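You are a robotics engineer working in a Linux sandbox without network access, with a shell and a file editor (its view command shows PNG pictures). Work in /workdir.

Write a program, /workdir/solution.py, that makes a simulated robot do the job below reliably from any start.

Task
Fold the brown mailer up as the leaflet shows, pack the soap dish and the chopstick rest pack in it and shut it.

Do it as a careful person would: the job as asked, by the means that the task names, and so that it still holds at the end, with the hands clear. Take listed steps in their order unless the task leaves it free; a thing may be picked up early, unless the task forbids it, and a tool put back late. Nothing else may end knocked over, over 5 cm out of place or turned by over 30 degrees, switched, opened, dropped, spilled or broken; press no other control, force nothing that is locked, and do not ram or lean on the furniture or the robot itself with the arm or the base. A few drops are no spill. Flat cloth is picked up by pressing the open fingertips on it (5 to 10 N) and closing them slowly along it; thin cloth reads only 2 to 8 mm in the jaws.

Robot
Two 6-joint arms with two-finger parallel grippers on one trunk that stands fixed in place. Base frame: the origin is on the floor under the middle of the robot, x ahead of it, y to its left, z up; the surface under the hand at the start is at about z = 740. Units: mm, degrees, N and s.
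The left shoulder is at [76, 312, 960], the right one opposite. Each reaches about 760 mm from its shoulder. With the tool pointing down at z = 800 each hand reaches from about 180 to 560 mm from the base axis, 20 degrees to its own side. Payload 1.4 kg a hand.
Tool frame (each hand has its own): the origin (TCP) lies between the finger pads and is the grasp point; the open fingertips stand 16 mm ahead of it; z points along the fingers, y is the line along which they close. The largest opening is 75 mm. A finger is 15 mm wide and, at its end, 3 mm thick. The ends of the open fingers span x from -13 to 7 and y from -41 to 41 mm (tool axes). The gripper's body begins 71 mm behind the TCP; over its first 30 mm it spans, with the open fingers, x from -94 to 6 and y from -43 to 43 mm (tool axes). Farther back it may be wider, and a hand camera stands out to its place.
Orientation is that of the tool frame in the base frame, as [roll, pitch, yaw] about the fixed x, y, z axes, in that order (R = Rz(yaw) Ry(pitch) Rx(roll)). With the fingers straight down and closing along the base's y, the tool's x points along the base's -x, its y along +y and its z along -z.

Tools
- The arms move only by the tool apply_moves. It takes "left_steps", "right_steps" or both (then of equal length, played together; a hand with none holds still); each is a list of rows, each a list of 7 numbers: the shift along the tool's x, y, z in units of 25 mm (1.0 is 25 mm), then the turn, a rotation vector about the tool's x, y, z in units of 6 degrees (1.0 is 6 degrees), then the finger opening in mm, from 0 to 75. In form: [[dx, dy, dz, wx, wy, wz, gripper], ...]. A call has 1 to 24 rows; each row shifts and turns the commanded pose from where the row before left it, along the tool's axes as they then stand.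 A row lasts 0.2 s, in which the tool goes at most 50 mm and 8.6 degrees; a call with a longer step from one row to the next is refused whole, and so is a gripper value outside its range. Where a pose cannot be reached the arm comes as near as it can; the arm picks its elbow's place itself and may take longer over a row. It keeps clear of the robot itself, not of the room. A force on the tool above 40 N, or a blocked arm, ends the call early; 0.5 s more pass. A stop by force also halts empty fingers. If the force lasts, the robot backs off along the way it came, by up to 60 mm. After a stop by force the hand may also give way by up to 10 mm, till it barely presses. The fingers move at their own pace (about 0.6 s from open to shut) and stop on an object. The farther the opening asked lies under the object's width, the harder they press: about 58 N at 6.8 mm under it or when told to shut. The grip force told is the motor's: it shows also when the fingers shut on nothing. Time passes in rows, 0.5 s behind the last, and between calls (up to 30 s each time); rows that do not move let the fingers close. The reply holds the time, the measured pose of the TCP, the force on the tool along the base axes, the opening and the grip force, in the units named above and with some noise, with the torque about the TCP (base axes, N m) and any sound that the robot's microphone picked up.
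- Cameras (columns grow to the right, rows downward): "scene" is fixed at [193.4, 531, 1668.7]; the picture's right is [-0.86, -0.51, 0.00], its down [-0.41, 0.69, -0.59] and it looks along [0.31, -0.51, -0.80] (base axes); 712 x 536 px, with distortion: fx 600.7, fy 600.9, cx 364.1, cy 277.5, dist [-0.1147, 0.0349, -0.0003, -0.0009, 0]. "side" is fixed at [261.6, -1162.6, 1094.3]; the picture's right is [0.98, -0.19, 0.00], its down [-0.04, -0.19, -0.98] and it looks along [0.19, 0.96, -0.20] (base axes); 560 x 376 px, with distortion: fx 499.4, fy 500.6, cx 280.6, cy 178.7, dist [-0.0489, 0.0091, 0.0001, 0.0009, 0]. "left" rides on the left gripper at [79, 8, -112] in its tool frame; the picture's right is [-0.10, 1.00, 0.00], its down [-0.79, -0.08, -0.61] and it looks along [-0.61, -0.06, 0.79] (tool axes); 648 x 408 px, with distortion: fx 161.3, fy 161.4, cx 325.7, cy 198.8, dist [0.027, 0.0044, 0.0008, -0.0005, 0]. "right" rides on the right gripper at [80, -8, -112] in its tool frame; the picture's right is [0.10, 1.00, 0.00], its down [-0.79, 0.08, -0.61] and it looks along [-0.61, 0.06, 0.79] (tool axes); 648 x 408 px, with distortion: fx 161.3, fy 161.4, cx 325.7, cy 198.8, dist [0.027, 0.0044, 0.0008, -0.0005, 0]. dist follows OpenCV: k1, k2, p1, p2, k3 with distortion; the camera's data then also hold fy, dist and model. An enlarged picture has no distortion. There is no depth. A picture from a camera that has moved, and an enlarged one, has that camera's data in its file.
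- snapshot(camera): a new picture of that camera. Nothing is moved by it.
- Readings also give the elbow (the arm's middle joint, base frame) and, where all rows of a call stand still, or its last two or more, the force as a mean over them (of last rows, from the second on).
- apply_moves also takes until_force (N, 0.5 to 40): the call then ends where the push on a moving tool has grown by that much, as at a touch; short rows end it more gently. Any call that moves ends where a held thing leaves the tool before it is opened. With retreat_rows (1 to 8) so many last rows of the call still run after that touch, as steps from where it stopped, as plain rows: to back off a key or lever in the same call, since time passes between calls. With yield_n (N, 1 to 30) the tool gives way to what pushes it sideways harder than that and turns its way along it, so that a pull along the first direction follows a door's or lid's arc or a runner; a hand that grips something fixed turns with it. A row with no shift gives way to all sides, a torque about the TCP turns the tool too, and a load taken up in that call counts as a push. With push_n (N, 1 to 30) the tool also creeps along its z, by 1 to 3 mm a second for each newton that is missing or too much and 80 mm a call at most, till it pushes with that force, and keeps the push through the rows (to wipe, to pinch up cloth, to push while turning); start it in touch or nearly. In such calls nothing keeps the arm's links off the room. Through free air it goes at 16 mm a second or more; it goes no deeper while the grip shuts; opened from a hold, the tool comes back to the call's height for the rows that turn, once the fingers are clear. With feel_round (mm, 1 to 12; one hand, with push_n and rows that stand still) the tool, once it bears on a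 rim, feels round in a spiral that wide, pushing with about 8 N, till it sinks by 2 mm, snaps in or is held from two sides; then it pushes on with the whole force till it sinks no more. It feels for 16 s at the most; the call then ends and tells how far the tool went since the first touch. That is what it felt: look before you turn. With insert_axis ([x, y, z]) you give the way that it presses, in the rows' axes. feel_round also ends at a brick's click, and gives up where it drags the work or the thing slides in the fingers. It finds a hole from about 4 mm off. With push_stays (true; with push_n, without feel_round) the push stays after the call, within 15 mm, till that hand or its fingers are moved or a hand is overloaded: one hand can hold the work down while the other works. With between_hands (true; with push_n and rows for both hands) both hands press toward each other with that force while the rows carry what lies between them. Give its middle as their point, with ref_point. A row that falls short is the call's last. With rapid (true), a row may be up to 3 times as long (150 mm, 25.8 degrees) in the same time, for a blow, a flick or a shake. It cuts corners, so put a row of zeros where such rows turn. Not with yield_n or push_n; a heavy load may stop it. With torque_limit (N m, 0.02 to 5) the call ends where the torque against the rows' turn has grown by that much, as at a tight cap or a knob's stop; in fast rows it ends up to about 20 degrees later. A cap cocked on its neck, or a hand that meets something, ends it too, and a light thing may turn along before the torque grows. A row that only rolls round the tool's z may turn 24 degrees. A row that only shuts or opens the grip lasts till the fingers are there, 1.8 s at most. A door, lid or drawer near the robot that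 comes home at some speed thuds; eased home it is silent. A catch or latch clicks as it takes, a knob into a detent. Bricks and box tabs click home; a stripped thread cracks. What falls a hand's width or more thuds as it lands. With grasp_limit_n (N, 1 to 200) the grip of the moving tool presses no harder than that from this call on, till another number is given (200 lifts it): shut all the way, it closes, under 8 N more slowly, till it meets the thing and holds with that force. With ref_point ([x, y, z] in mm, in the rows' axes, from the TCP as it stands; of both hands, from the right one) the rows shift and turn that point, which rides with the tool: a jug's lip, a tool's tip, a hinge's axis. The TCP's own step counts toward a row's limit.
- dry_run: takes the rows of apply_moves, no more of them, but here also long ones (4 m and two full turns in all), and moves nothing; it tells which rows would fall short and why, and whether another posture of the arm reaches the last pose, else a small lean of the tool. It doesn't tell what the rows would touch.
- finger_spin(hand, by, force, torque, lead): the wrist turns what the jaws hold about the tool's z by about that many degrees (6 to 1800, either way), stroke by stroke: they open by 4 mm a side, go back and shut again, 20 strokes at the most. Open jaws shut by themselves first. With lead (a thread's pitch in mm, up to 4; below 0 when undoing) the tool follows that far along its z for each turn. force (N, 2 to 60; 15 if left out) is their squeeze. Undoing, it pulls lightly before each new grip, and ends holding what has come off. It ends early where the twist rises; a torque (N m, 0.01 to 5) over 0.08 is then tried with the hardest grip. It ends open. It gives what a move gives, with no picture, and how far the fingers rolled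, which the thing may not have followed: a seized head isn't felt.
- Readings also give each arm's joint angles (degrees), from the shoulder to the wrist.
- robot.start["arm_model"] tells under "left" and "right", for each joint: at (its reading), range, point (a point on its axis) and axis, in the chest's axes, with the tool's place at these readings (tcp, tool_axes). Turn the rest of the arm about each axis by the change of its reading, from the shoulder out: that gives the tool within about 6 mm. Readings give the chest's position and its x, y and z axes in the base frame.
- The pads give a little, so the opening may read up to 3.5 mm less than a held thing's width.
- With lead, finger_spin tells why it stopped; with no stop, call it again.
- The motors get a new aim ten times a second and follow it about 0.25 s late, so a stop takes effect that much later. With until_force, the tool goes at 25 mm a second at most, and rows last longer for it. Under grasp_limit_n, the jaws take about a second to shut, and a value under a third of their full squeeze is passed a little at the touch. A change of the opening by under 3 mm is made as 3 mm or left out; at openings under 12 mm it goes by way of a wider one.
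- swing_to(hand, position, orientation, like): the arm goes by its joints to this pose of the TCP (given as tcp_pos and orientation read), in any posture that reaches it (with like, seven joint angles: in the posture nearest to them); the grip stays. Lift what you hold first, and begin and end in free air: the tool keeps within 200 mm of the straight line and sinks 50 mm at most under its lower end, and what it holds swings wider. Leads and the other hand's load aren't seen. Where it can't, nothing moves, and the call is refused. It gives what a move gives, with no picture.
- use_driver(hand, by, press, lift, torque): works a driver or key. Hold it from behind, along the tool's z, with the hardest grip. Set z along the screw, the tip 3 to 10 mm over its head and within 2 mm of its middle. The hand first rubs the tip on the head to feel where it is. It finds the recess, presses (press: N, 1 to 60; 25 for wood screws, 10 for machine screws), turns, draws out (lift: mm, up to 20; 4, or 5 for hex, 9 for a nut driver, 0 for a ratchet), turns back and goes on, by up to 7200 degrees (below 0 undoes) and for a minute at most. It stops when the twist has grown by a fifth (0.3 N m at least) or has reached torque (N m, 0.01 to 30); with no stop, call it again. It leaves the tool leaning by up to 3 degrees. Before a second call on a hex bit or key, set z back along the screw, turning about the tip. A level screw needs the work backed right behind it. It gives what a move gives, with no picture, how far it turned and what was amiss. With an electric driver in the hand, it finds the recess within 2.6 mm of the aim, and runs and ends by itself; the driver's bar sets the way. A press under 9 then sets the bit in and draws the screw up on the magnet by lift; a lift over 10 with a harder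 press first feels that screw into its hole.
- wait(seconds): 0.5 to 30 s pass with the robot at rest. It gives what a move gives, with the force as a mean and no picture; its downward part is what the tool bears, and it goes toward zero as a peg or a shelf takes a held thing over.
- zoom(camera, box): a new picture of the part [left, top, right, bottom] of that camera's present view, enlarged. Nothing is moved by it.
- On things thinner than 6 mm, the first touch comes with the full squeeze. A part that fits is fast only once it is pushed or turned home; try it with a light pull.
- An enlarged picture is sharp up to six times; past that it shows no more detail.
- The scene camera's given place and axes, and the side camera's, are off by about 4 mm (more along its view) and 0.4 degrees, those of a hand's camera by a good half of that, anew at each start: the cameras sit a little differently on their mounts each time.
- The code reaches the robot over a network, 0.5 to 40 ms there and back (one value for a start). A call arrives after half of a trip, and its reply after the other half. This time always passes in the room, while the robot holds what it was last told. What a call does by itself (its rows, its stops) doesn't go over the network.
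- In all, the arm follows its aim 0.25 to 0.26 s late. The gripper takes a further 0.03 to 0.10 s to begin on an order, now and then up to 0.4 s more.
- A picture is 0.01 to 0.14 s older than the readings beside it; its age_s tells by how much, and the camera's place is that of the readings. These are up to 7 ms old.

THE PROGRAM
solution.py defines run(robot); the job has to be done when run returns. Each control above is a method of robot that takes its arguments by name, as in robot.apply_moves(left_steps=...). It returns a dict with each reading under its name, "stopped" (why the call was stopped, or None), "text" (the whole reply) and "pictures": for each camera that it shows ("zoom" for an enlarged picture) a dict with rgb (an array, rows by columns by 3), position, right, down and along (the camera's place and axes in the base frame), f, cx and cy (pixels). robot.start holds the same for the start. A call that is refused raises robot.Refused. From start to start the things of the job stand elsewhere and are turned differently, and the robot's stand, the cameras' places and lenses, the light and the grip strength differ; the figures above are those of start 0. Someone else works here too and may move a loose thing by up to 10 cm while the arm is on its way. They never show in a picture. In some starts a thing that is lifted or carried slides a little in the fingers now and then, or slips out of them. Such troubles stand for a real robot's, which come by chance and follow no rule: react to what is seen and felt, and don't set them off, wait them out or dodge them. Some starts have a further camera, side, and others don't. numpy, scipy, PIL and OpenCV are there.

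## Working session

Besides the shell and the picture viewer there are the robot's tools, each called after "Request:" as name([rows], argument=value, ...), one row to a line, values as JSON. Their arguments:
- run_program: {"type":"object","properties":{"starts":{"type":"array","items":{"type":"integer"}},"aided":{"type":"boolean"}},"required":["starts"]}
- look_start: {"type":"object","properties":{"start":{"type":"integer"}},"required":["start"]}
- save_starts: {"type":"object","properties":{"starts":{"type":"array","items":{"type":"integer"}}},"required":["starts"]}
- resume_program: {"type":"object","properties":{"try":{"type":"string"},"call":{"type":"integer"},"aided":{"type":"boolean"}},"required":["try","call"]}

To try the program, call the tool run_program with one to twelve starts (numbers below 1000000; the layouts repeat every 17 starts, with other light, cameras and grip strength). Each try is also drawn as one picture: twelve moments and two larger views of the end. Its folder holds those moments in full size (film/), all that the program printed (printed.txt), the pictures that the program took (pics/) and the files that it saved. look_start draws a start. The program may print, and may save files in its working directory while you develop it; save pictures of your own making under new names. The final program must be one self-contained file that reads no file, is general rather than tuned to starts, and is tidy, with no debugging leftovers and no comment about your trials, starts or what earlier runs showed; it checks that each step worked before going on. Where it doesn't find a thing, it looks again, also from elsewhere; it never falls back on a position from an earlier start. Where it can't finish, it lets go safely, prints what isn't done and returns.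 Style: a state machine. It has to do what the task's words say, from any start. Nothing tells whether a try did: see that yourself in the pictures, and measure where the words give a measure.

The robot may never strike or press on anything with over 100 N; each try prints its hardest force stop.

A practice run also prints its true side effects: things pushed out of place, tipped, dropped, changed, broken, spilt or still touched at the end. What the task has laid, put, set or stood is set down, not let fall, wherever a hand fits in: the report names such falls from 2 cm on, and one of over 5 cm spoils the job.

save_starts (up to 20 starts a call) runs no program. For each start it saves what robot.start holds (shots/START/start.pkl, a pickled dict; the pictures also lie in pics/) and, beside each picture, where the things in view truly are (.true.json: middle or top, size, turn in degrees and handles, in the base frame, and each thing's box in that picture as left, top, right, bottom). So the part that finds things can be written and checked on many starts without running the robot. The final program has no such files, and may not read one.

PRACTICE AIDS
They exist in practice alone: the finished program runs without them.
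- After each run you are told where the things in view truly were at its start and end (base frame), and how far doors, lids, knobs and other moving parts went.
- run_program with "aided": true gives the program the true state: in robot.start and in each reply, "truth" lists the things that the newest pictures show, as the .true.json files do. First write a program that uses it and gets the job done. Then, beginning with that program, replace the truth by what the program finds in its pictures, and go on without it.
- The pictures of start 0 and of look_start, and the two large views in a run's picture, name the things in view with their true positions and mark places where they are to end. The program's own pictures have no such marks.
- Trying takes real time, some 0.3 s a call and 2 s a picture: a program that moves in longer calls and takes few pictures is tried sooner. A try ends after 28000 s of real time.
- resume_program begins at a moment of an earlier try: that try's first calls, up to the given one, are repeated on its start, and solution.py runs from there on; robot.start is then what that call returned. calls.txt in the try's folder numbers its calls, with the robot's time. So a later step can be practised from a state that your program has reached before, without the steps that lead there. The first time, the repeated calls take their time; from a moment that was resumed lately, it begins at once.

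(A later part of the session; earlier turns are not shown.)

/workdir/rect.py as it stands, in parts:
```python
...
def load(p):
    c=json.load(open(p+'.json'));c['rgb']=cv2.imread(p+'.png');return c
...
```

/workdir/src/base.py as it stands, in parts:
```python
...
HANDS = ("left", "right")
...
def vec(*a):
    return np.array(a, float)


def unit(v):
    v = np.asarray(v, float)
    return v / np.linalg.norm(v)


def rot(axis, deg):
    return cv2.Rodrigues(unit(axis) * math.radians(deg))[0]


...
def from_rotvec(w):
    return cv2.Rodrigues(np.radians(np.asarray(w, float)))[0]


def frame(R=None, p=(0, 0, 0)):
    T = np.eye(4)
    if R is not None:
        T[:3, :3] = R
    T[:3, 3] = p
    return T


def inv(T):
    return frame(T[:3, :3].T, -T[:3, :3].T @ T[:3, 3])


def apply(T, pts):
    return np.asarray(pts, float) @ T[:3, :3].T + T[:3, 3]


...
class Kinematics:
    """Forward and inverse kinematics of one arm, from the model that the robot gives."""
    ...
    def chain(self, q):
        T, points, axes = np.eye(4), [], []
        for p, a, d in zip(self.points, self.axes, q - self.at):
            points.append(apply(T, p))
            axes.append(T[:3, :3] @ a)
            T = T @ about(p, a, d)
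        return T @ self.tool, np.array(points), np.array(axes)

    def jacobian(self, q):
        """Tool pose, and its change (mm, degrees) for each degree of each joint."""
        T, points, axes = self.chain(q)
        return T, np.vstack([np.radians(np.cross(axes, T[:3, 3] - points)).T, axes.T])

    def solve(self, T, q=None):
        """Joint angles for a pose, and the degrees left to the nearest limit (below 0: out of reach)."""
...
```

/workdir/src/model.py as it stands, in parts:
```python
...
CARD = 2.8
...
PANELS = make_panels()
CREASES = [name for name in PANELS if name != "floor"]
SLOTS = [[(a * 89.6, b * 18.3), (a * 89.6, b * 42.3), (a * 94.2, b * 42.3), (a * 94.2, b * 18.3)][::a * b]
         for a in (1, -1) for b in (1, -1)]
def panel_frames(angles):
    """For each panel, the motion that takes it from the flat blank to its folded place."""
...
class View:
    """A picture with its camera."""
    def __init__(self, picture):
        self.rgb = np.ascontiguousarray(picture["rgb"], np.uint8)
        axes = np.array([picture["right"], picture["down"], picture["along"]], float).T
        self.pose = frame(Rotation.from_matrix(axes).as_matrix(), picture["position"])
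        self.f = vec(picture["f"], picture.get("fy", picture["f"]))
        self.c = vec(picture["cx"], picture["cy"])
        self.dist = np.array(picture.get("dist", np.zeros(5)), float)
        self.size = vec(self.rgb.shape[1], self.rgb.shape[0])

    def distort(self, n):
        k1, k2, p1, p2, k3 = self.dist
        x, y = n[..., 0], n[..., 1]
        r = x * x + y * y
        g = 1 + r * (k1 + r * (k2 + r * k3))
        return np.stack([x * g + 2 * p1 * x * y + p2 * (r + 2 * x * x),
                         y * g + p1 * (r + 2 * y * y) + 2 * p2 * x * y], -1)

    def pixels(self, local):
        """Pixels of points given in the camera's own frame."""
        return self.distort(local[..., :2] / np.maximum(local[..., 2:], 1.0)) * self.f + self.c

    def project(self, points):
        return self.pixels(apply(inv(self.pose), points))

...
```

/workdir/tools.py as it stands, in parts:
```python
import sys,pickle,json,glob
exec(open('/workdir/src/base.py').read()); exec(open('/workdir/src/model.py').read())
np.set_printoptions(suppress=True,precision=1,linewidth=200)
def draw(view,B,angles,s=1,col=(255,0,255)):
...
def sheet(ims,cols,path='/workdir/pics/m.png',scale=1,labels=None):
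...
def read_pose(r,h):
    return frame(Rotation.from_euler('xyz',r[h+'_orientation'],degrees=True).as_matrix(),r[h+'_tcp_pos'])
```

View /workdir/pics/m.png

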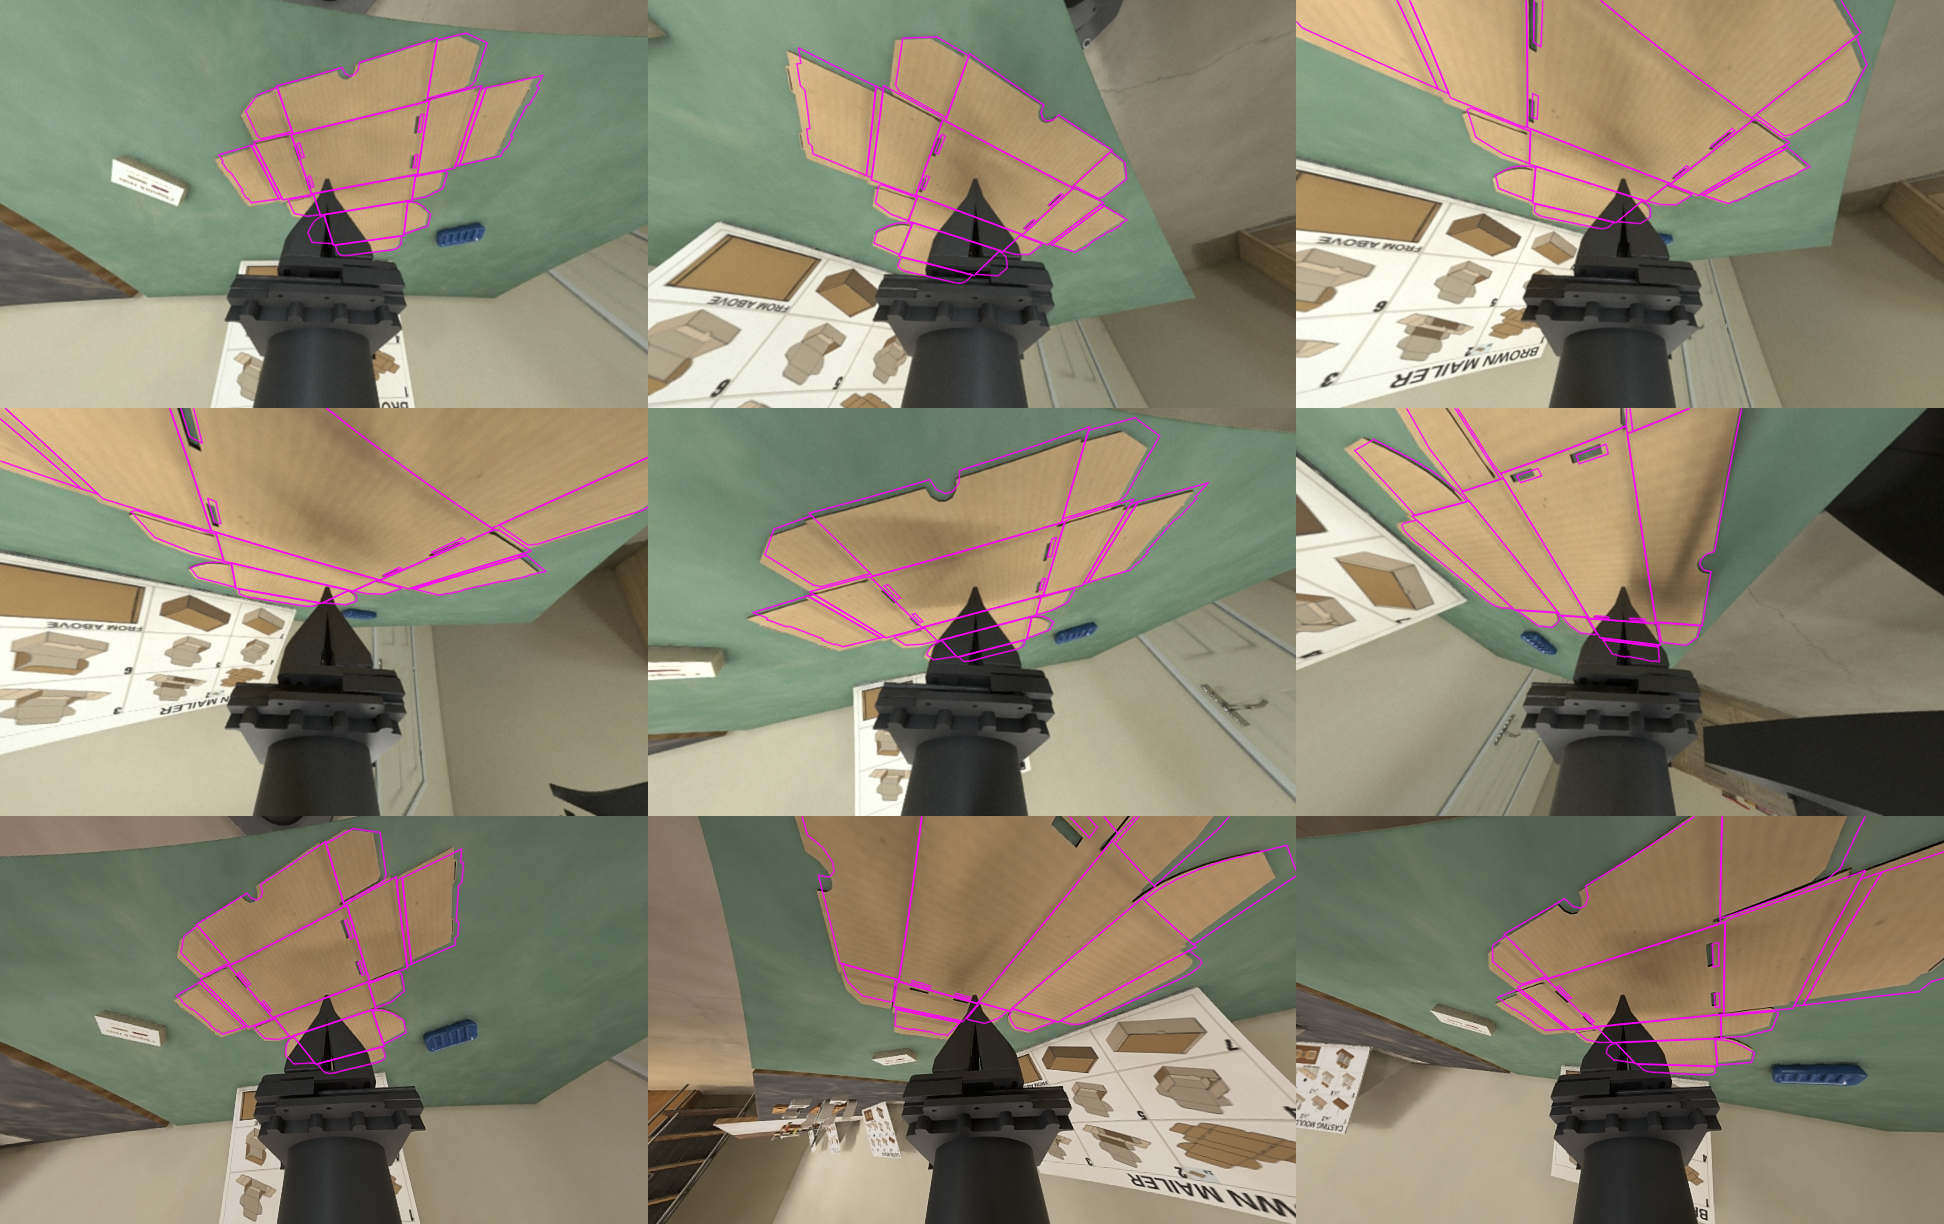

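```bash
cd /workdir && cat > src/fit.py <<'E'


NAMES = list(PANELS)
RASTER_ORIGIN = vec(-240, -130)


def make_raster():
    """The flat blank at 2 px a millimetre; each pixel holds its panel's number plus one."""
    raster = np.zeros((860, 960), np.uint8)
    shapes = [(PANELS[name][3], i + 1) for i, name in enumerate(NAMES)] + [(slot, 0) for slot in SLOTS]
    for outline, value in shapes:
        cv2.fillPoly(raster, [np.round((np.array(outline) - RASTER_ORIGIN) * 2).astype(np.int32)], value)
    return raster


RASTER = make_raster()


def panel_at(uv):
    """Number of the panel at these places of the flat blank, or -1."""
    ij = np.round((np.nan_to_num(uv).clip(-999, 999) - RASTER_ORIGIN) * 2).astype(int)
    return RASTER[ij[..., 1].clip(0, RASTER.shape[0] - 1), ij[..., 0].clip(0, RASTER.shape[1] - 1)].astype(int) - 1


def make_rim():
    """Points along all outlines: panel, place, outward normal, and the panel beyond a crease (-1 at a cut)."""
    rows = []
    for i, name in enumerate(NAMES):
        for outline in [PANELS[name][3]] + (SLOTS if name == "floor" else []):
            corners = np.array(outline, float)
            for a, b in zip(corners, np.roll(corners, -1, 0)):
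                count = int(np.linalg.norm(b - a) / 4 + 0.3)
                for s in (np.arange(count) + 0.5) / max(count, 1):
                    p, n = a + s * (b - a), unit([b[1] - a[1], a[0] - b[0]])
                    if panel_at(p + 1.2 * n) == i:
                        n = -n
                    rows.append([i, *p, *n, panel_at(p + 1.2 * n)])
    rows = np.array(rows)
    return rows[:, 0].astype(int), rows[:, 1:3], rows[:, 3:5], rows[:, 5].astype(int)


RIM_PANEL, RIM_AT, RIM_OUT, RIM_BEYOND = make_rim()


def carried_by(crease):
    """Which panels move when this crease is folded."""
    def moves(name):
        return name is not None and (name == crease or moves(PANELS[name][0]))
    return np.array([moves(name) for name in NAMES])


CARRIED = {name: carried_by(name) for name in CREASES}


def hidden(points, own, frames, eye):
    """Which of the points lie behind another panel, seen from the eye."""
    out = np.zeros(len(points), bool)
    for i, T in enumerate(frames):
        back = inv(T)
        p, e = apply(back, points) - Z * CARD / 2, apply(back, eye) - Z * CARD / 2
        across = (p[:, 2] * e[2] < 0) & (own != i) & (np.abs(p[:, 2]) > 0.5)
        s = p[across, 2:] / (p[across, 2:] - e[2])
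        out[across] |= panel_at((p[across] + s * (e - p[across]))[:, :2]) == i
    return out


def hand_hulls(grip):
    """Convex parts of a gripper in its tool frame."""
    def slab(x0, x1, y0, y1, z):
        return [(x, y, z) for x in (x0, x1) for y in (y0, y1)]

    parts = []
    for s in (1, -1):
        y = s * grip / 2
        levels = [slab(-6, 5, y, y + 3 * s, 16), slab(-13, 7, y, y + 7 * s, 0),
                  slab(-46, 7, y, y + 21 * s, -42), slab(-94, 7, y, y + 27 * s, -62), slab(-94, 7, y, y + 27 * s, -72)]
        parts += [a + b for a, b in zip(levels, levels[1:])]
    parts.append(slab(-94, 7, -45, 45, -70) + slab(-94, 7, -45, 45, -96))
    ring = [(-44 + 33 * math.cos(a), 33 * math.sin(a)) for a in np.radians(np.arange(0, 360, 45))]
    parts.append([(x, y, z) for x, y in ring for z in (-96, -215)])
    return [np.array(part, float) for part in parts]


def chroma(rgb):
    log = np.log(rgb.astype(np.float32) + 6)
    return np.stack([log[..., 0] - log[..., 1], log[..., 1] - log[..., 2]], -1)


def sample(image, px):
    px = np.asarray(px, np.float32)
    return cv2.remap(image, px[..., 0], px[..., 1], cv2.INTER_LINEAR, borderMode=cv2.BORDER_REPLICATE)


def cover(view, hulls, margin):
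    """Mark what these convex bodies hide in the view."""
    mask = np.zeros(view.rgb.shape[:2], np.uint8)
    for hull in hulls:
        local = apply(inv(view.pose), hull)
        near, far = local[local[:, 2] < 12], local[local[:, 2] >= 12]
        cuts = [a + (b - a) * (12 - a[2]) / (b[2] - a[2]) for a in near for b in far]
        if len(far):
            local = np.vstack([far] + cuts)
            n = local[:, :2] / local[:, 2:]
            scale = np.maximum(1, np.linalg.norm(n, axis=1, keepdims=True) / np.linalg.norm(view.c / view.f))
            px = view.distort(n / scale) * scale * view.f + view.c
            cv2.fillConvexPoly(mask, cv2.convexHull(np.round(px).astype(np.int32)), 1)
    view.covered |= cv2.dilate(mask, np.ones((2 * margin + 1,) * 2, np.uint8)) > 0


def in_sight(view, points, border=4):
    """Pixels of the points, and which of them lie in the picture and clear of the robot."""
    local = apply(inv(view.pose), points)
    px = view.pixels(local)
    ok = (local[:, 2] > 15) & np.all((px > border) & (px < view.size - 1 - border), 1)
    ok &= np.all(np.abs(local[:, :2] * view.f / np.maximum(local[:, 2:], 1) + view.c - px) < 200, 1)
    ij = px[ok].round().astype(int)
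    ok[ok] = ~view.covered[ij[:, 1], ij[:, 0]]
    return px, ok


class Mailer:
    """Where the mailer lies and how far each crease is folded."""

    def __init__(self, pose, angles=None):
        self.pose = pose.copy()
        self.angles = {name: 0.0 for name in CREASES}
        self.angles.update(angles or {})

    def copy(self, **angles):
        return Mailer(self.pose, {**self.angles, **angles})

    def frames(self):
        frames = panel_frames(self.angles)
        return np.array([self.pose @ frames[name] for name in NAMES])

    @property
    def yaw(self):
        return math.degrees(math.atan2(self.pose[1, 0], self.pose[0, 0]))


def facing_points(frames, panels, uv, eye):
    """Points on the faces that the panels turn to the eye, and how squarely the eye sees them."""
    T = frames[panels]
    side = np.einsum("ni,ni->n", T[:, :3, 2], eye - T[:, :3, 3]) - CARD / 2
    local = np.column_stack([uv, np.where(side > 0, CARD, 0.0)])
    points = np.einsum("nij,nj->ni", T[:, :3, :3], local) + T[:, :3, 3]
    return points, np.abs(side) / np.linalg.norm(points - eye, axis=1)


GRID = np.stack(np.meshgrid(np.arange(-222.0, 225, 6), np.arange(-114.0, 283, 6)), -1).reshape(-1, 2)
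GRID = GRID[np.all([panel_at(GRID + d) >= 0 for d in ((0, 0), (3, 0), (-3, 0), (0, 3), (0, -3))], 0)]
GRID_PANEL = panel_at(GRID)


def learn_card(view, mailer):
    """Take the card's colour from where the mailer should be, and rate each pixel by it."""
    smooth = cv2.GaussianBlur(view.rgb.astype(np.float32), (0, 0), 0.7)
    tint, light = chroma(smooth), smooth.mean(2)
    px, ok = in_sight(view, facing_points(mailer.frames(), GRID_PANEL, GRID, view.pose[:3, 3])[0])
    ij = px[ok].round().astype(int)
    tints, lights = tint[ij[:, 1], ij[:, 0]], light[ij[:, 1], ij[:, 0]]
    brown = (tints[:, 0] > 0.04) & (tints[:, 1] > 0.17) & (lights > 35)
    centre, level = vec(0.22, 0.36), 130.0
    if brown.sum() > 20:
        centre, level = np.median(tints[brown], 0), np.percentile(lights[brown], 75)
    d = tint - centre
    d = np.where(d > 0, d / 2, d)
    view.card = (np.exp(-(np.sum(d * d, -1) / 0.13 ** 2) ** 2) * np.clip(light / level * 8 - 1.2, 0, 1)).astype(np.float32)
    view.tone = (np.sqrt(smooth / level)).astype(np.float32)


def rim_in_view(view, mailer, frames):
    """The outline points that this view should show: their numbers, places, pixels and normals in the picture."""
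    eye = view.pose[:3, 3]
    points, square = facing_points(frames, RIM_PANEL, RIM_AT, eye)
    px, ok = in_sight(view, points)
    folded = np.einsum("ni,ni->n", frames[RIM_PANEL, :3, 2], frames[RIM_BEYOND, :3, 2]) < 0.7
    outside = np.einsum("ni,ni->n", frames[RIM_PANEL, :3, 2], eye - points) < 0
    ok &= (square > 0.06) & ((RIM_BEYOND < 0) | (folded & outside))
    ok[ok] = ~hidden(points[ok], RIM_PANEL[ok], frames, eye)
    index = np.flatnonzero(ok)
    points, px, R, out = points[ok], px[ok], frames[RIM_PANEL[ok], :3, :2], RIM_OUT[ok]
    along = view.project(points + np.einsum("nij,nj->ni", R, out[:, ::-1] * (1, -1))) - px
    outward = view.project(points + np.einsum("nij,nj->ni", R, out)) - px
    length = np.linalg.norm(along, axis=1) + 1e-9
    normal = along[:, ::-1] * (1, -1) / length[:, None]
    normal *= np.sign(np.sum(normal * outward, 1))[:, None]
    return index, points, px, normal, np.minimum(1.0, length)


def edge_strength(view, px, normal, reach):
    """How much each place along the normals looks like the end of a card face."""
    steps = np.arange(-reach - 3, reach + 3.01, 0.5)
    line = px[:, None] + steps[None, :, None] * normal[:, None]
    along = normal[:, None, ::-1] * (1, -1)
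    tone = sum(sample(view.tone, line + s * along) for s in (-1.2, 0, 1.2)) / 3
    card = sample(view.card, line)
    free = sample((~view.covered).astype(np.float32), line)
    jump = np.linalg.norm(tone[:, 8:-4] - tone[:, 4:-8], axis=2)
    return steps[6:-6], jump, np.maximum(card[:, :-12], card[:, 2:-10]) * free[:, 12:] * free[:, :-12]


def match_edges(view, px, normal, reach):
    """Distance along each normal to the likeliest edge, and the trust in it."""
    steps, jump, inside = edge_strength(view, px, normal, reach)
    peak = (jump >= np.roll(jump, 1, 1)) & (jump > np.roll(jump, -1, 1))
    peak[:, [0, -1]] = False
    score = peak * inside * np.clip((jump - 0.025) / 0.08, 0, 1)
    best = np.argmax(score * np.exp(-0.5 * (steps / (0.7 * reach)) ** 2), 1).clip(1, len(steps) - 2)
    rows = np.arange(len(px))
    a, b, c = jump[rows, best - 1], jump[rows, best], jump[rows, best + 1]
    shift = np.clip(0.5 * (a - c) / np.minimum(a - 2 * b + c, -1e-6), -1, 1)
    return steps[best] + 0.5 * shift, score[rows, best]


def twist(centre, x):
    """A small motion: a shift, and a turn in degrees about the centre."""
    R = from_rotvec(x[3:])
    return frame(R, centre - R @ centre + x[:3])


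def fit_mailer(views, guess, slack, loose, reaches=(14, 14, 10, 10, 7, 5, 4, 3, 3)):
    """Fit the mailer's pose, its loose creases and the cameras' poses to the edges in the views.

    slack holds how far the pose may be off (mm and degrees), loose the same for each crease, and
    view.doubt the covariance of each camera's pose. Returns the mailer; the views are corrected in place.
    """
    creases = list(loose)
    first = 6 + len(creases)
    n = first + 6 * len(views)
    prior = np.zeros((n, n))
    prior[:first, :first] = np.diag(1 / np.r_[slack, [loose[c] for c in creases]] ** 2)
    for k, view in enumerate(views):
        prior[first + 6 * k:first + 6 * k + 6, first + 6 * k:first + 6 * k + 6] = np.linalg.inv(view.doubt)
    x = np.zeros(n)
    for k, view in enumerate(views):
        x[first + 6 * k:first + 6 * k + 6] = view.offset
    mailer = guess.copy()
    for reach in reaches:
        frames = mailer.frames()
        H, g = prior.copy(), -prior @ x
        found, sought = np.zeros(len(NAMES)), np.zeros(len(NAMES))
        for k, view in enumerate(views):
            index, points, px, normal, share = rim_in_view(view, mailer, frames)
            view.found = 0.0
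            if len(index) == 0:
                continue
            gap, trust = match_edges(view, px, normal, reach)
            slope = np.stack([np.sum((view.project(points + 0.1 * d) - px) * normal, 1) * 10 for d in (X, Y, Z)], 1)
            J = np.zeros((len(index), n))
            J[:, :3], J[:, 3:6] = slope, np.radians(np.cross(points - mailer.pose[:3, 3], slope))
            for j, name in enumerate(creases):
                T = frames[NAMES.index(name)]
                arm = points - apply(T, vec(*PANELS[name][1], CARD / 2))
                swing = np.radians(np.cross(T[:3, :3] @ PANELS[name][2], arm))
                J[:, 6 + j] = np.sum(swing * slope, 1) * CARRIED[name][RIM_PANEL[index]]
            c = first + 6 * k
            J[:, c:c + 3], J[:, c + 3:c + 6] = -slope, -np.radians(np.cross(points - view.pivot, slope))
            noise = 0.7 + 0.3 * reach
            weight = share * trust / (1 + (gap / (0.25 * reach)) ** 2) / noise ** 2
            weight *= np.where(RIM_BEYOND[index] < 0, 1.0, 0.3)
            H += J.T @ (J * weight[:, None])
            g += J.T @ (weight * gap)
            good = share * (trust > 0.3) * (np.abs(gap) < 1.5)
            found += np.bincount(RIM_PANEL[index], good, len(NAMES))
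            sought += np.bincount(RIM_PANEL[index], share, len(NAMES))
            view.found, view.sought = good.sum(), share.sum()
        x += np.linalg.solve(H, g)
        mailer = Mailer(twist(guess.pose[:3, 3], x[:6]) @ guess.pose, guess.angles)
        for j, name in enumerate(creases):
            mailer.angles[name] += x[6 + j]
        for k, view in enumerate(views):
            view.offset = x[first + 6 * k:first + 6 * k + 6].copy()
            view.pose = twist(view.pivot, view.offset) @ view.given
    mailer.spread = dict(zip(creases, np.sqrt(np.diag(np.linalg.inv(H)))[6:first]))
    mailer.found, mailer.sought = dict(zip(NAMES, found)), dict(zip(NAMES, sought))
    mailer.quality = found.sum() / max(sought.sum(), 1.0)
    return mailer
E
python3 - <<'E'
s=open('/workdir/src/model.py').read()
s=s.replace("""        self.size = vec(self.rgb.shape[1], self.rgb.shape[0])
""","""        self.size = vec(self.rgb.shape[1], self.rgb.shape[0])
        self.covered = np.zeros(self.rgb.shape[:2], bool)
        self.given, self.pivot, self.offset = self.pose.copy(), self.pose[:3, 3].copy(), np.zeros(6)
        self.doubt = np.diag(vec(4, 4, 4, 0.4, 0.4, 0.4) ** 2)
""")
open('/workdir/src/model.py','w').write(s)
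s=open('/workdir/tools.py').read()
s=s.replace("np.set_print","exec(open('/workdir/src/fit.py').read())\nnp.set_print")
open('/workdir/tools.py','w').write(s)
E
cat > a.py <<'E'
from tools import *
L=pickle.load(open('runs/003_start0/log.pkl','rb'))
B=frame(rot(Z,-72),(444,57,740));M=Mailer(B)
ims=[];D=[]
for l in L:
    if 'time' in l['r']: r=l['r']
    for c,p in l['r'].get('pictures',{}).items():
        if c in HANDS:
            v=View(p);T=read_pose(r,c);v.pivot=apply(T,(0,0,16));v.doubt=np.diag(vec(10,10,10,5,5,5)**2)
            cover(v,[apply(T,h) for h in hand_hulls(r[c+'_grip_width'])],3);learn_card(v,M)
            t=time.time();m=fit_mailer([v],M,[1e-3]*6,{})
            print(c,T[:3,3],np.array(r[c+'_joint angles'])[Kinematics.USED],v.offset,round(m.quality,2),round(v.found),round(time.time()-t,2))
            D.append((c,r,v.offset.copy(),v.pivot))
            im=draw(v,B,{});im[v.covered,2]=200;ims.append(im)
pickle.dump((L[0]['r'],D),open('/tmp/D.pkl','wb'))
sheet([ims[i] for i in (0,1,2,4,6,13)],3)
E
python3 a.py
```

```text
right [ 313.2 -115.7  950.5] [32.  17.5 91.1 71.6 90.3 31.8] [-5.   3.7 -2.5  1.8 -0.3 -0.2] 0.95 193 0.04
left [ 246.   483.6 1003.8] [-38.1   4.3  94.7  80.3  91.  -37.9] [-0.   2.3 -1.8 -0.4  0.2 -1.3] 0.94 127 0.04
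right [418.1  -1.4 885.8] [36.6 59.6 36.7 83.  90.  36.5] [-3.6  1.7 -3.2  1.5 -0.1 -0.4] 0.97 296 0.04
right [421.5  -2.3 823.1] [39.5 64.9 40.7 74.1 90.1 -0.1] [-3.2  0.1 -4.4  1.3 -0.1 -0.5] 0.98 313 0.04
right [459.6  58.9 817.9] [41.9 59.6 52.1 48.6 90.5  1.8] [-2.6 -0.5 -4.   1.1  0.   0.2] 0.99 265 0.04
right [459.7  60.7 797.7] [42.3 45.1 90.9  4.6 91.3  2. ] [-2.4 -0.6 -2.1  0.7 -0.2  0.6] 0.98 244 0.04
right [399.7  39.9 796.6] [41.8 44.4 86.4 29.4 90.6 41.3] [-4.5  2.7 -2.   1.   0.1  0.5] 0.99 355 0.04
right [399.7  38.8 797. ] [ 49.4  44.8  85.9  30.   93.1 -40.7] [-2.1 -0.  -3.9  1.   0.   0. ] 0.99 210 0.04
right [500.   -0.5 820.9] [34.4 57.2 55.9 46.7 91.5  3.8] [-3.8  0.8 -2.6  1.1 -0.2  0.4] 0.99 262 0.04
right [350.  -48.9 829.1] [39.8 40.7 84.1 55.3 90.1 10.1] [-3.9  2.1 -4.1  1.4 -0.1 -0.4] 0.95 198 0.04
right [422.2   2.6 821.7] [39.9 66.6 37.8 75.3 90.1  0.2] [-4.2  1.2 -4.8  1.4 -0.1 -0.4] 0.98 316 0.04
left [420.  100.6 880.5] [26.1 42.7 68.6 68.3 89.6 25.9] [-0.6  1.9 -0.3  1.3 -0.2 -1.1] 0.99 314 0.04
left [420.  100.5 822.2] [30.  47.2 74.2 58.3 89.9 -9.6] [ 0.1  3.6 -0.1  1.5 -0.3 -1. ] 0.99 268 0.04
left [459.8  40.5 818. ] [32.9 44.  80.9 35.9 87.9 -6.7] [-0.9  4.7 -2.3  2.  -0.3 -0.8] 0.99 215 0.03
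left [460.7  40.4 798.3] [ 31.9  34.4 110.4  -4.   85.2  -6.4] [-1.7  3.4 -3.5  2.1 -0.3 -0.5] 0.95 173 0.03
left [400.6  59.2 798.8] [ 30.9  33.1 105.6  21.6  87.   31.1] [-1.9  2.8 -2.1  2.  -0.3 -1.1] 0.96 278 0.04
left [400.   60.7 797. ] [ 39.8  31.8 108.8  20.   89.9 -50. ] [ 0.8  6.6 -1.2  1.8 -0.7 -0.7] 0.99 198 0.03
left [500.6 100.2 819.8] [24.3 44.7 79.3 35.9 88.2 -5.5] [-2.1  1.5 -0.8  1.8 -0.2 -1. ] 0.99 247 0.03
left [350.3 147.2 829.6] [ 27.9  29.6 102.5  48.   89.6  -2.3] [ 0.3  4.  -0.2  1.4 -0.4 -1.1] 0.98 214 0.03
left [422.9  97.9 820.8] [30.  48.  73.1 58.5 89.9 -9.4] [ 0.4  3.6 -0.2  1.5 -0.3 -1. ] 0.99 266 0.03
```

View /workdir/pics/m.png

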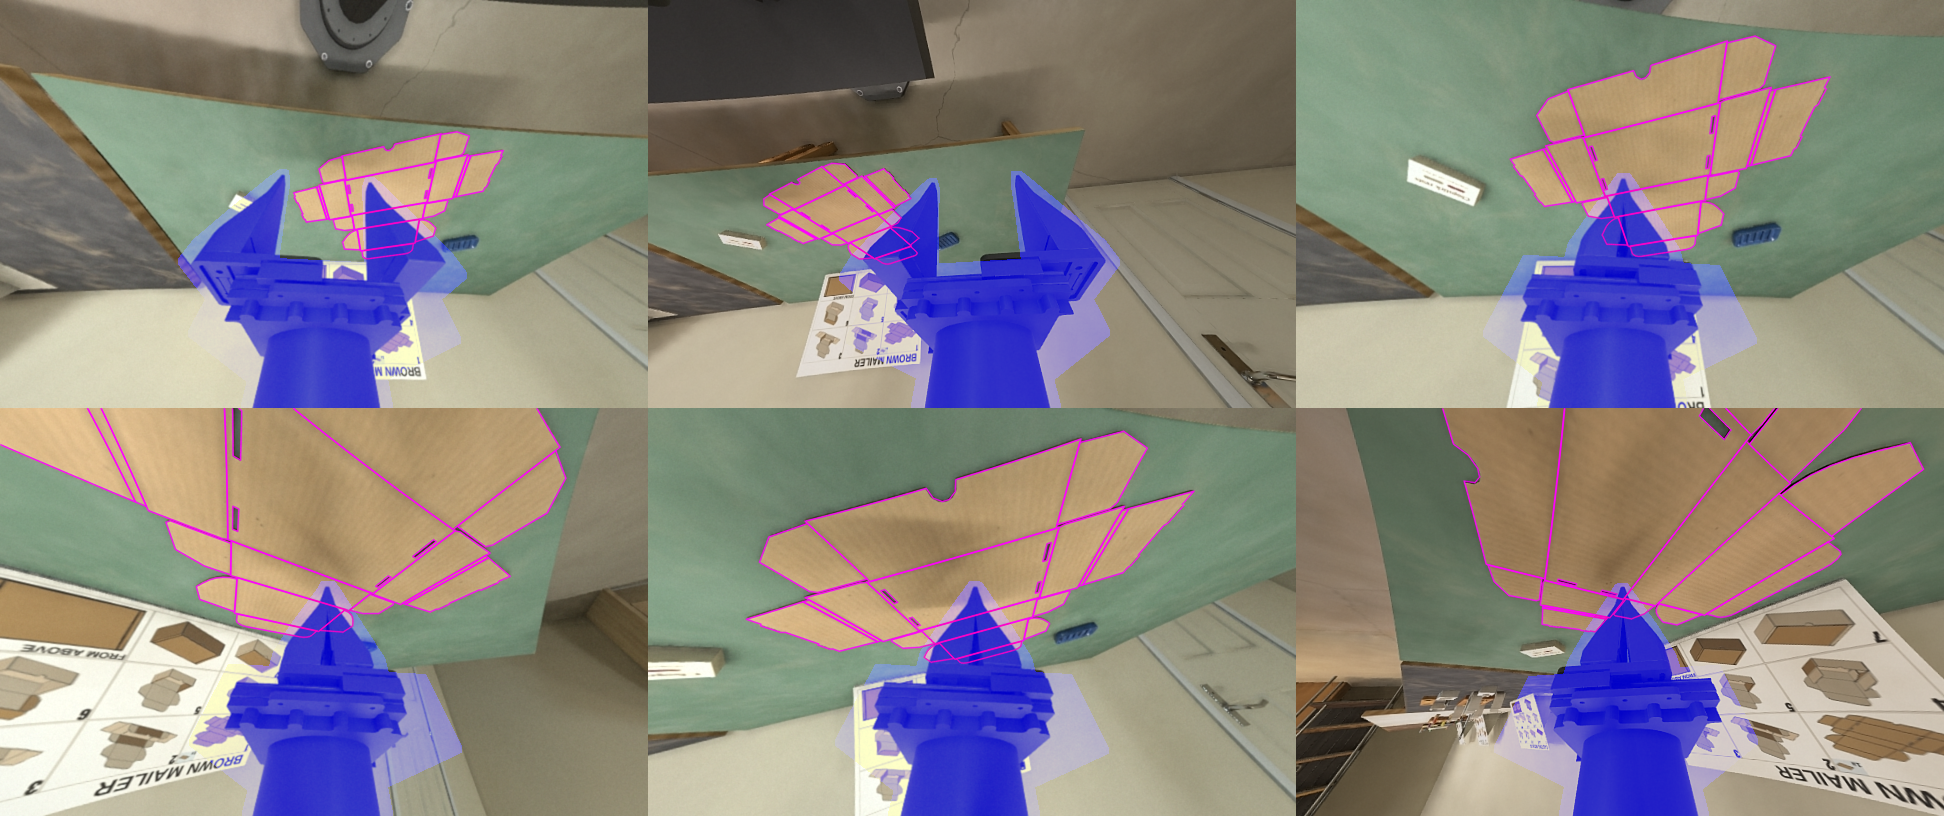

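```bash
cd /workdir && cat > a.py <<'E'
from tools import *
st,D=pickle.load(open('/tmp/D.pkl','rb'))
np.set_printoptions(precision=2)
K={h:Kinematics(st,h) for h in HANDS}
def sk(a): return np.array([[0,-a[2],a[1]],[a[2],0,-a[0]],[-a[1],a[0],0]])
A=[];y=[]
for c,r,off,piv in D:
    q=np.array(r[c+'_joint angles'])[Kinematics.USED];T,P,Ax=K[c].chain(q)
    J=np.vstack([np.radians(np.cross(Ax,piv-P)).T,Ax.T]);R=T[:3,:3]
    cam=apply(T,(80,0,-112))
    Mj=np.block([[R,-np.radians(sk(piv-cam))@R],[np.zeros((3,3)),R]])
    row=np.zeros((6,27));k=12*(c=='right')
    row[:,k:k+6]=J;row[:,k+6:k+12]=Mj
    row[:2,24:26]=np.eye(2);row[:3,26]=np.radians(np.cross(Z,piv-vec(444,57,740)));row[5,26]=1
    A.append(row);y.append(off)
A=np.vstack(A[2:]);y=np.concatenate(y[2:]);w=np.tile(1/vec(.4,.4,.4,.1,.1,.1),len(D)-2)
sig=np.r_[[2]*6,2,2,2,.25,.25,.25,[2]*6,2,2,2,.25,.25,.25,.4,.4,.3]
H=(A*w[:,None]).T@(A*w[:,None])+np.diag(1/sig**2);x=np.linalg.solve(H,(A*w[:,None]).T@(y*w))
print(x[:12],x[12:24],x[24:],sep='\n');print(np.sqrt(np.diag(np.linalg.inv(H))))
print((y-A@x).reshape(-1,6))
E
python3 a.py
```

```text
[-0.06  0.63 -0.32  0.07  1.45 -0.65  1.95 -1.51 -2.98 -0.04  0.24  0.06]
[-0.06 -0.18  0.78 -1.37 -1.08 -0.49  2.95  0.27  1.34  0.02 -0.01 -0.02]
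[-0.81 -1.65 -0.66]
[0.07 0.13 0.16 0.12 0.09 0.25 0.3  0.63 0.51 0.08 0.07 0.24 0.06 0.14 0.17 0.11 0.09 0.25 0.28 0.62 0.56 0.08 0.07 0.24 0.31 0.35 0.07]
[[-0.11 -1.2  -0.01  0.19 -0.07 -0.21]
 [ 0.03 -0.75 -0.61  0.03 -0.17 -0.33]
 [-0.2  -0.98 -0.43 -0.05  0.07  0.07]
 [ 0.45 -0.55  0.79 -0.22  0.07  0.25]
 [-0.18  0.51  0.6  -0.15  0.1   0.38]
 [-0.6   0.45 -0.31 -0.12 -0.14 -0.08]
 [-0.94  0.52  1.01  0.   -0.02  0.24]
 [ 1.16  0.66 -0.37  0.1  -0.23 -0.22]
 [-1.1   0.27 -0.95  0.04 -0.13 -0.17]
 [-0.26 -0.16  0.6  -0.17 -0.13  0.17]
 [ 0.51 -0.28  0.21 -0.1  -0.05  0.27]
 [ 0.54  1.03 -0.43  0.24  0.11  0.01]
 [-0.12 -0.42 -0.28  0.42  0.08 -0.34]
 [-0.8   0.3  -0.39  0.36  0.04 -0.23]
 [ 0.16  0.77 -0.74  0.08  0.04 -0.01]
 [-0.51 -1.53  1.2   0.03 -0.03 -0.21]
 [ 0.18 -0.06 -0.53 -0.23 -0.24  0.27]
 [ 0.97 -0.22  0.16 -0.1  -0.1   0.29]]
```

```bash
cd /workdir && cat > a.py <<'E'
from tools import *
np.set_printoptions(precision=2)
L=pickle.load(open('runs/003_start0/log.pkl','rb'))
st=L[0]['r']
for h in ('right','left'):
    K=Kinematics(st,h);pc=K.at
    for l in L:
        r=l['r']
        if 'time' in r:
            q=K.solve(read_pose(r,h),np.array(r[h+'_joint angles'])[K.USED])[0];c=K.solve(l['cmd'][h],q)[0]
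            T,J=K.jacobian(q);J=J.copy();J[:3]*=180/np.pi/1000
            tau=-J.T@np.r_[r[h+'_ft_force'],r[h+'_wrist_torque']]
            if np.abs(c-pc).max()>.02: print(h[0],l['tag'][:5].ljust(5),'dc',' '.join('%5.1f'%x for x in c-pc),'| e',' '.join('%5.2f'%x for x in c-q),'| tau',' '.join('%5.2f'%x for x in tau))
            pc=c
E
python3 a.py
```

```text
r a     dc  -7.8   5.3   4.4  -9.9  -0.3  -7.6 | e -0.07  0.54 -0.20  0.06 -0.07 -0.07 | tau -0.12  0.58  0.58  0.07  0.12 -0.08
r x+2   dc  -0.1   0.4  -0.5   0.2   0.0  -0.1 | e -0.22  0.50 -0.65  0.12 -0.09 -0.22 | tau  0.09 -0.21 -0.68 -0.47 -0.06  0.05
r x+2   dc  -0.1   0.4  -0.6   0.2  -0.0  -0.1 | e -0.33  0.52 -0.52  0.18 -0.08 -0.33 | tau -0.09 -0.32 -0.51 -0.24 -0.02  0.02
r x+2   dc  -0.1   0.4  -0.6   0.2   0.0  -0.1 | e -0.16  0.50 -0.44  0.13 -0.08 -0.16 | tau -0.03  0.14 -0.33 -0.40  0.04  0.01
r x+2   dc  -0.1   0.4  -0.6   0.2  -0.0  -0.1 | e -0.24  0.24  0.04 -0.10 -0.08 -0.24 | tau -0.05 -0.14 -0.56 -0.40  0.00  0.03
r x-2   dc   0.1  -0.4   0.6  -0.2  -0.0   0.1 | e -0.17 -0.09  0.53 -0.17 -0.12 -0.17 | tau -0.18 -0.02  0.20  0.20  0.07 -0.05
r x-2   dc   0.1  -0.4   0.6  -0.2   0.0   0.1 | e -0.09 -0.43  0.39 -0.13 -0.14  0.01 | tau  0.05  0.35  0.53  0.24  0.02 -0.02
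r x-2   dc   0.1  -0.4   0.6  -0.2  -0.0   0.1 | e -0.03 -0.49  0.39 -0.29 -0.15  0.07 | tau  0.13  0.02  0.48  0.41 -0.08  0.00
r x-2   dc   0.1  -0.4   0.6  -0.2  -0.0   0.1 | e  0.06 -0.57  0.32 -0.23 -0.11  0.16 | tau -0.04 -0.12  0.28  0.34  0.04 -0.05
r z+2   dc   0.0  -0.1  -0.3   0.4   0.0   0.0 | e  0.09 -0.48 -0.01  0.23 -0.10  0.19 | tau -0.10  0.13  0.39  0.27  0.10 -0.03
r z+2   dc   0.0  -0.1  -0.3   0.4  -0.0   0.0 | e  0.26 -0.21 -0.31  0.34 -0.14  0.16 | tau  0.06  0.18  1.02  0.83 -0.00 -0.07
r z+2   dc  -0.0  -0.1  -0.3   0.4   0.0  -0.0 | e  0.03 -0.29 -0.54  0.56 -0.10  0.13 | tau -0.02 -0.07  0.29  0.33 -0.01 -0.02
r z+2   dc   0.0  -0.1  -0.3   0.4  -0.0  -0.0 | e  0.10 -0.22 -0.80  0.43 -0.07  0.20 | tau  0.40 -0.37 -0.22  0.07 -0.22  0.06
r z-2   dc   0.0   0.1   0.3  -0.4   0.0   0.0 | e  0.10 -0.14 -0.44  0.09 -0.11  0.10 | tau  0.12 -0.04  0.03  0.06 -0.10  0.07
r z-2   dc  -0.0   0.1   0.3  -0.4   0.0   0.0 | e  0.13 -0.02 -0.12 -0.12 -0.10  0.13 | tau  0.14 -0.11 -0.22 -0.14 -0.09  0.05
r z-2   dc  -0.0   0.1   0.3  -0.4   0.0   0.0 | e  0.13  0.08  0.15 -0.27 -0.09  0.13 | tau -0.15  0.06 -0.12 -0.19  0.06  0.02
r z-2   dc  -0.0   0.1   0.3  -0.4   0.0   0.0 | e  0.09  0.11  0.26 -0.32 -0.13  0.09 | tau  0.26 -0.08 -0.19 -0.11 -0.12  0.01
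r pose  dc  12.4  39.7 -62.9  23.2  -0.0  12.4 | e  0.01  2.82 -3.99  1.95  0.05  0.11 | tau -0.39  0.52  0.47  0.26  0.18 -0.07
r pose  dc   3.2   3.3   7.3 -10.6   0.0 -36.8 | e  0.30  0.79 -0.78  0.29 -0.10 -0.00 | tau -0.47 -0.10 -0.22 -0.24  0.16 -0.03
r pose  dc   2.2  -6.2  11.9 -25.7   0.7   2.1 | e  0.13 -0.16 -0.13 -0.00  0.25  0.12 | tau  0.06 -0.02  0.39  0.47  0.02 -0.02
r pose  dc   0.3 -15.0  40.0 -45.0   0.8  -0.2 | e -0.02 -0.63  0.96 -1.02  0.12 -0.26 | tau -0.07 -0.16  0.37  0.30  0.01 -0.02
r pose  dc  -0.6  -0.6  -5.5  26.0  -0.9  39.9 | e -0.04 -0.39 -0.11  0.40 -0.02  0.30 | tau -0.32 -0.00 -0.12 -0.08  0.08  0.01
r pose  dc   7.8   0.4  -0.4   0.2   2.7 -82.6 | e  0.13 -0.47  0.22 -0.23  0.13 -0.27 | tau  0.11 -0.03 -0.19 -0.16 -0.02 -0.03
r pose  dc -15.1  13.2 -30.6  17.2  -1.7  45.2 | e  0.02  0.39 -0.57  0.38  0.03  0.40 | tau -0.14 -0.10 -0.58 -0.60  0.04  0.05
r pose  dc   5.2 -17.3  29.1   8.1  -1.5   5.5 | e -0.11 -0.42  0.47 -0.27 -0.06 -0.41 | tau  0.13  0.10  0.93  0.84 -0.08  0.01
r pose  dc   0.2  25.4 -44.6  19.2  -0.0  -9.8 | e -0.07 -0.84  2.10 -0.86 -0.10 -0.37 | tau  0.11  0.23  0.52  0.57 -0.04 -0.00
r park  dc -39.8 -58.4  63.7  -5.3   0.0   0.2 | e -0.26 -0.34  0.48 -0.24  0.00 -0.36 | tau  0.14 -0.20  0.21  0.47 -0.08 -0.01
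r above dc  14.6  30.0  -6.4 -23.7  -0.0  14.6 | e -0.08  0.28  0.29 -0.63  0.12  0.02 | tau -0.24 -0.69 -1.35 -0.85  0.11  0.05
r touch dc   0.0   9.1   2.7 -11.9  -0.0  -0.0 | e  0.01  3.83  0.28 -4.18  0.12 -0.09 | tau  0.02 -0.48 -0.38 -0.08  0.01  0.01
r z-3   dc   0.0   0.4   0.0  -0.5  -0.0   0.0 | e -0.12  4.28  0.16 -4.42  0.10 -0.12 | tau  0.44  0.98  0.38 -0.20 -0.14  0.03
r z-3   dc  -0.0   0.4   0.0  -0.5   0.0   0.0 | e -0.10  4.74  0.17 -4.88  0.10 -0.10 | tau  0.41  1.11  0.62 -0.04 -0.14  0.03
r z-3   dc  -0.0   0.5   0.0  -0.5   0.0   0.0 | e -0.08  5.14  0.19 -5.30  0.10 -0.18 | tau  0.23  1.32 -0.16 -0.87 -0.02  0.05
r z-3   dc  -0.0   0.5   0.0  -0.5   0.0   0.0 | e  0.06  5.57  0.20 -5.75  0.10 -0.04 | tau -0.01  1.75  0.39 -0.59  0.06 -0.01
r x+4   dc  -0.1   0.6  -1.3   0.7   0.0  -0.1 | e -0.07  5.53  0.04 -6.27  0.08 -0.26 | tau -0.34  1.29 -0.10 -0.80  0.17 -0.01
r x+4   dc  -0.1   0.6  -1.3   0.7   0.0  -0.1 | e -0.11  5.30  0.16 -7.08  0.11 -0.21 | tau -0.33  1.28 -0.60 -1.20  0.16 -0.04
r x+4   dc  -0.1   0.6  -1.3   0.7   0.0  -0.1 | e -0.22  5.38 -0.21 -7.40  0.17 -0.41 | tau  0.14  1.56 -0.29 -1.10 -0.04  0.05
r up    dc  -0.0  -8.1  -1.5   9.6  -0.0  -0.0 | e  0.05  2.64  1.38 -4.09  0.12 -0.05 | tau -0.29 -0.37 -0.05  0.21  0.14 -0.05
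l start dc  -0.1  -0.0  -0.0   0.0  -0.0  -0.1 | e  0.00  0.00  0.00  0.00  0.00  0.00 | tau -0.12 -0.02  0.14  0.13  0.04  0.01
l pose  dc  64.4  38.8 -26.7 -11.4  -0.9  64.3 | e  0.20  0.41 -0.57  0.47  0.41  0.40 | tau  0.07 -0.18 -0.44 -0.34 -0.08  0.03
l pose  dc   3.8   4.5   6.1 -10.6  -0.0 -36.2 | e  0.10  0.42 -0.20 -0.02  0.03 -0.30 | tau  0.26 -0.07 -0.53 -0.50 -0.08 -0.01
l pose  dc   2.7  -4.3   7.5 -23.1  -2.5   3.1 | e -0.06 -0.65  0.78 -0.80 -0.30 -0.03 | tau  0.03 -0.10  0.38  0.38 -0.03  0.01
l pose  dc  -1.0  -9.4  29.5 -39.9  -2.8   0.5 | e -0.10 -0.47  0.68 -0.76 -0.50  0.12 | tau -0.17  0.07  0.32  0.16  0.01  0.01
l pose  dc  -1.0  -1.2  -5.1  26.2   2.2  37.7 | e -0.10 -0.39  0.36 -0.07 -0.06  0.26 | tau -0.09 -0.01  0.19  0.12  0.01 -0.01
l pose  dc   9.0  -1.6   3.3  -1.9   3.1 -81.5 | e  0.09 -0.66  0.42 -0.31 -0.00 -0.16 | tau -0.53  0.09  0.62  0.38  0.21  0.04
l pose  dc -15.6  13.6 -30.1  16.6  -1.9  44.7 | e -0.01  0.07 -0.21  0.35 -0.15  0.08 | tau  0.09 -0.49 -1.36 -1.02 -0.00 -0.07
l pose  dc   3.4 -15.5  23.9  11.6   2.0   3.1 | e -0.21 -0.44  0.58 -0.25  0.40 -0.01 | tau  0.24  0.27  0.35  0.14 -0.12  0.07
l pose  dc   2.4  18.5 -29.0  10.5  -0.0  -7.6 | e  0.07 -0.41  1.00 -0.21  0.16 -0.53 | tau  0.24 -0.16 -0.65 -0.57 -0.08 -0.02
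l park  dc -30.1 -40.3  29.5  10.8   0.0   9.9 | e -0.54  0.28 -0.69  0.61 -0.30 -0.44 | tau -0.10  0.40  1.01  0.55  0.05 -0.02
```

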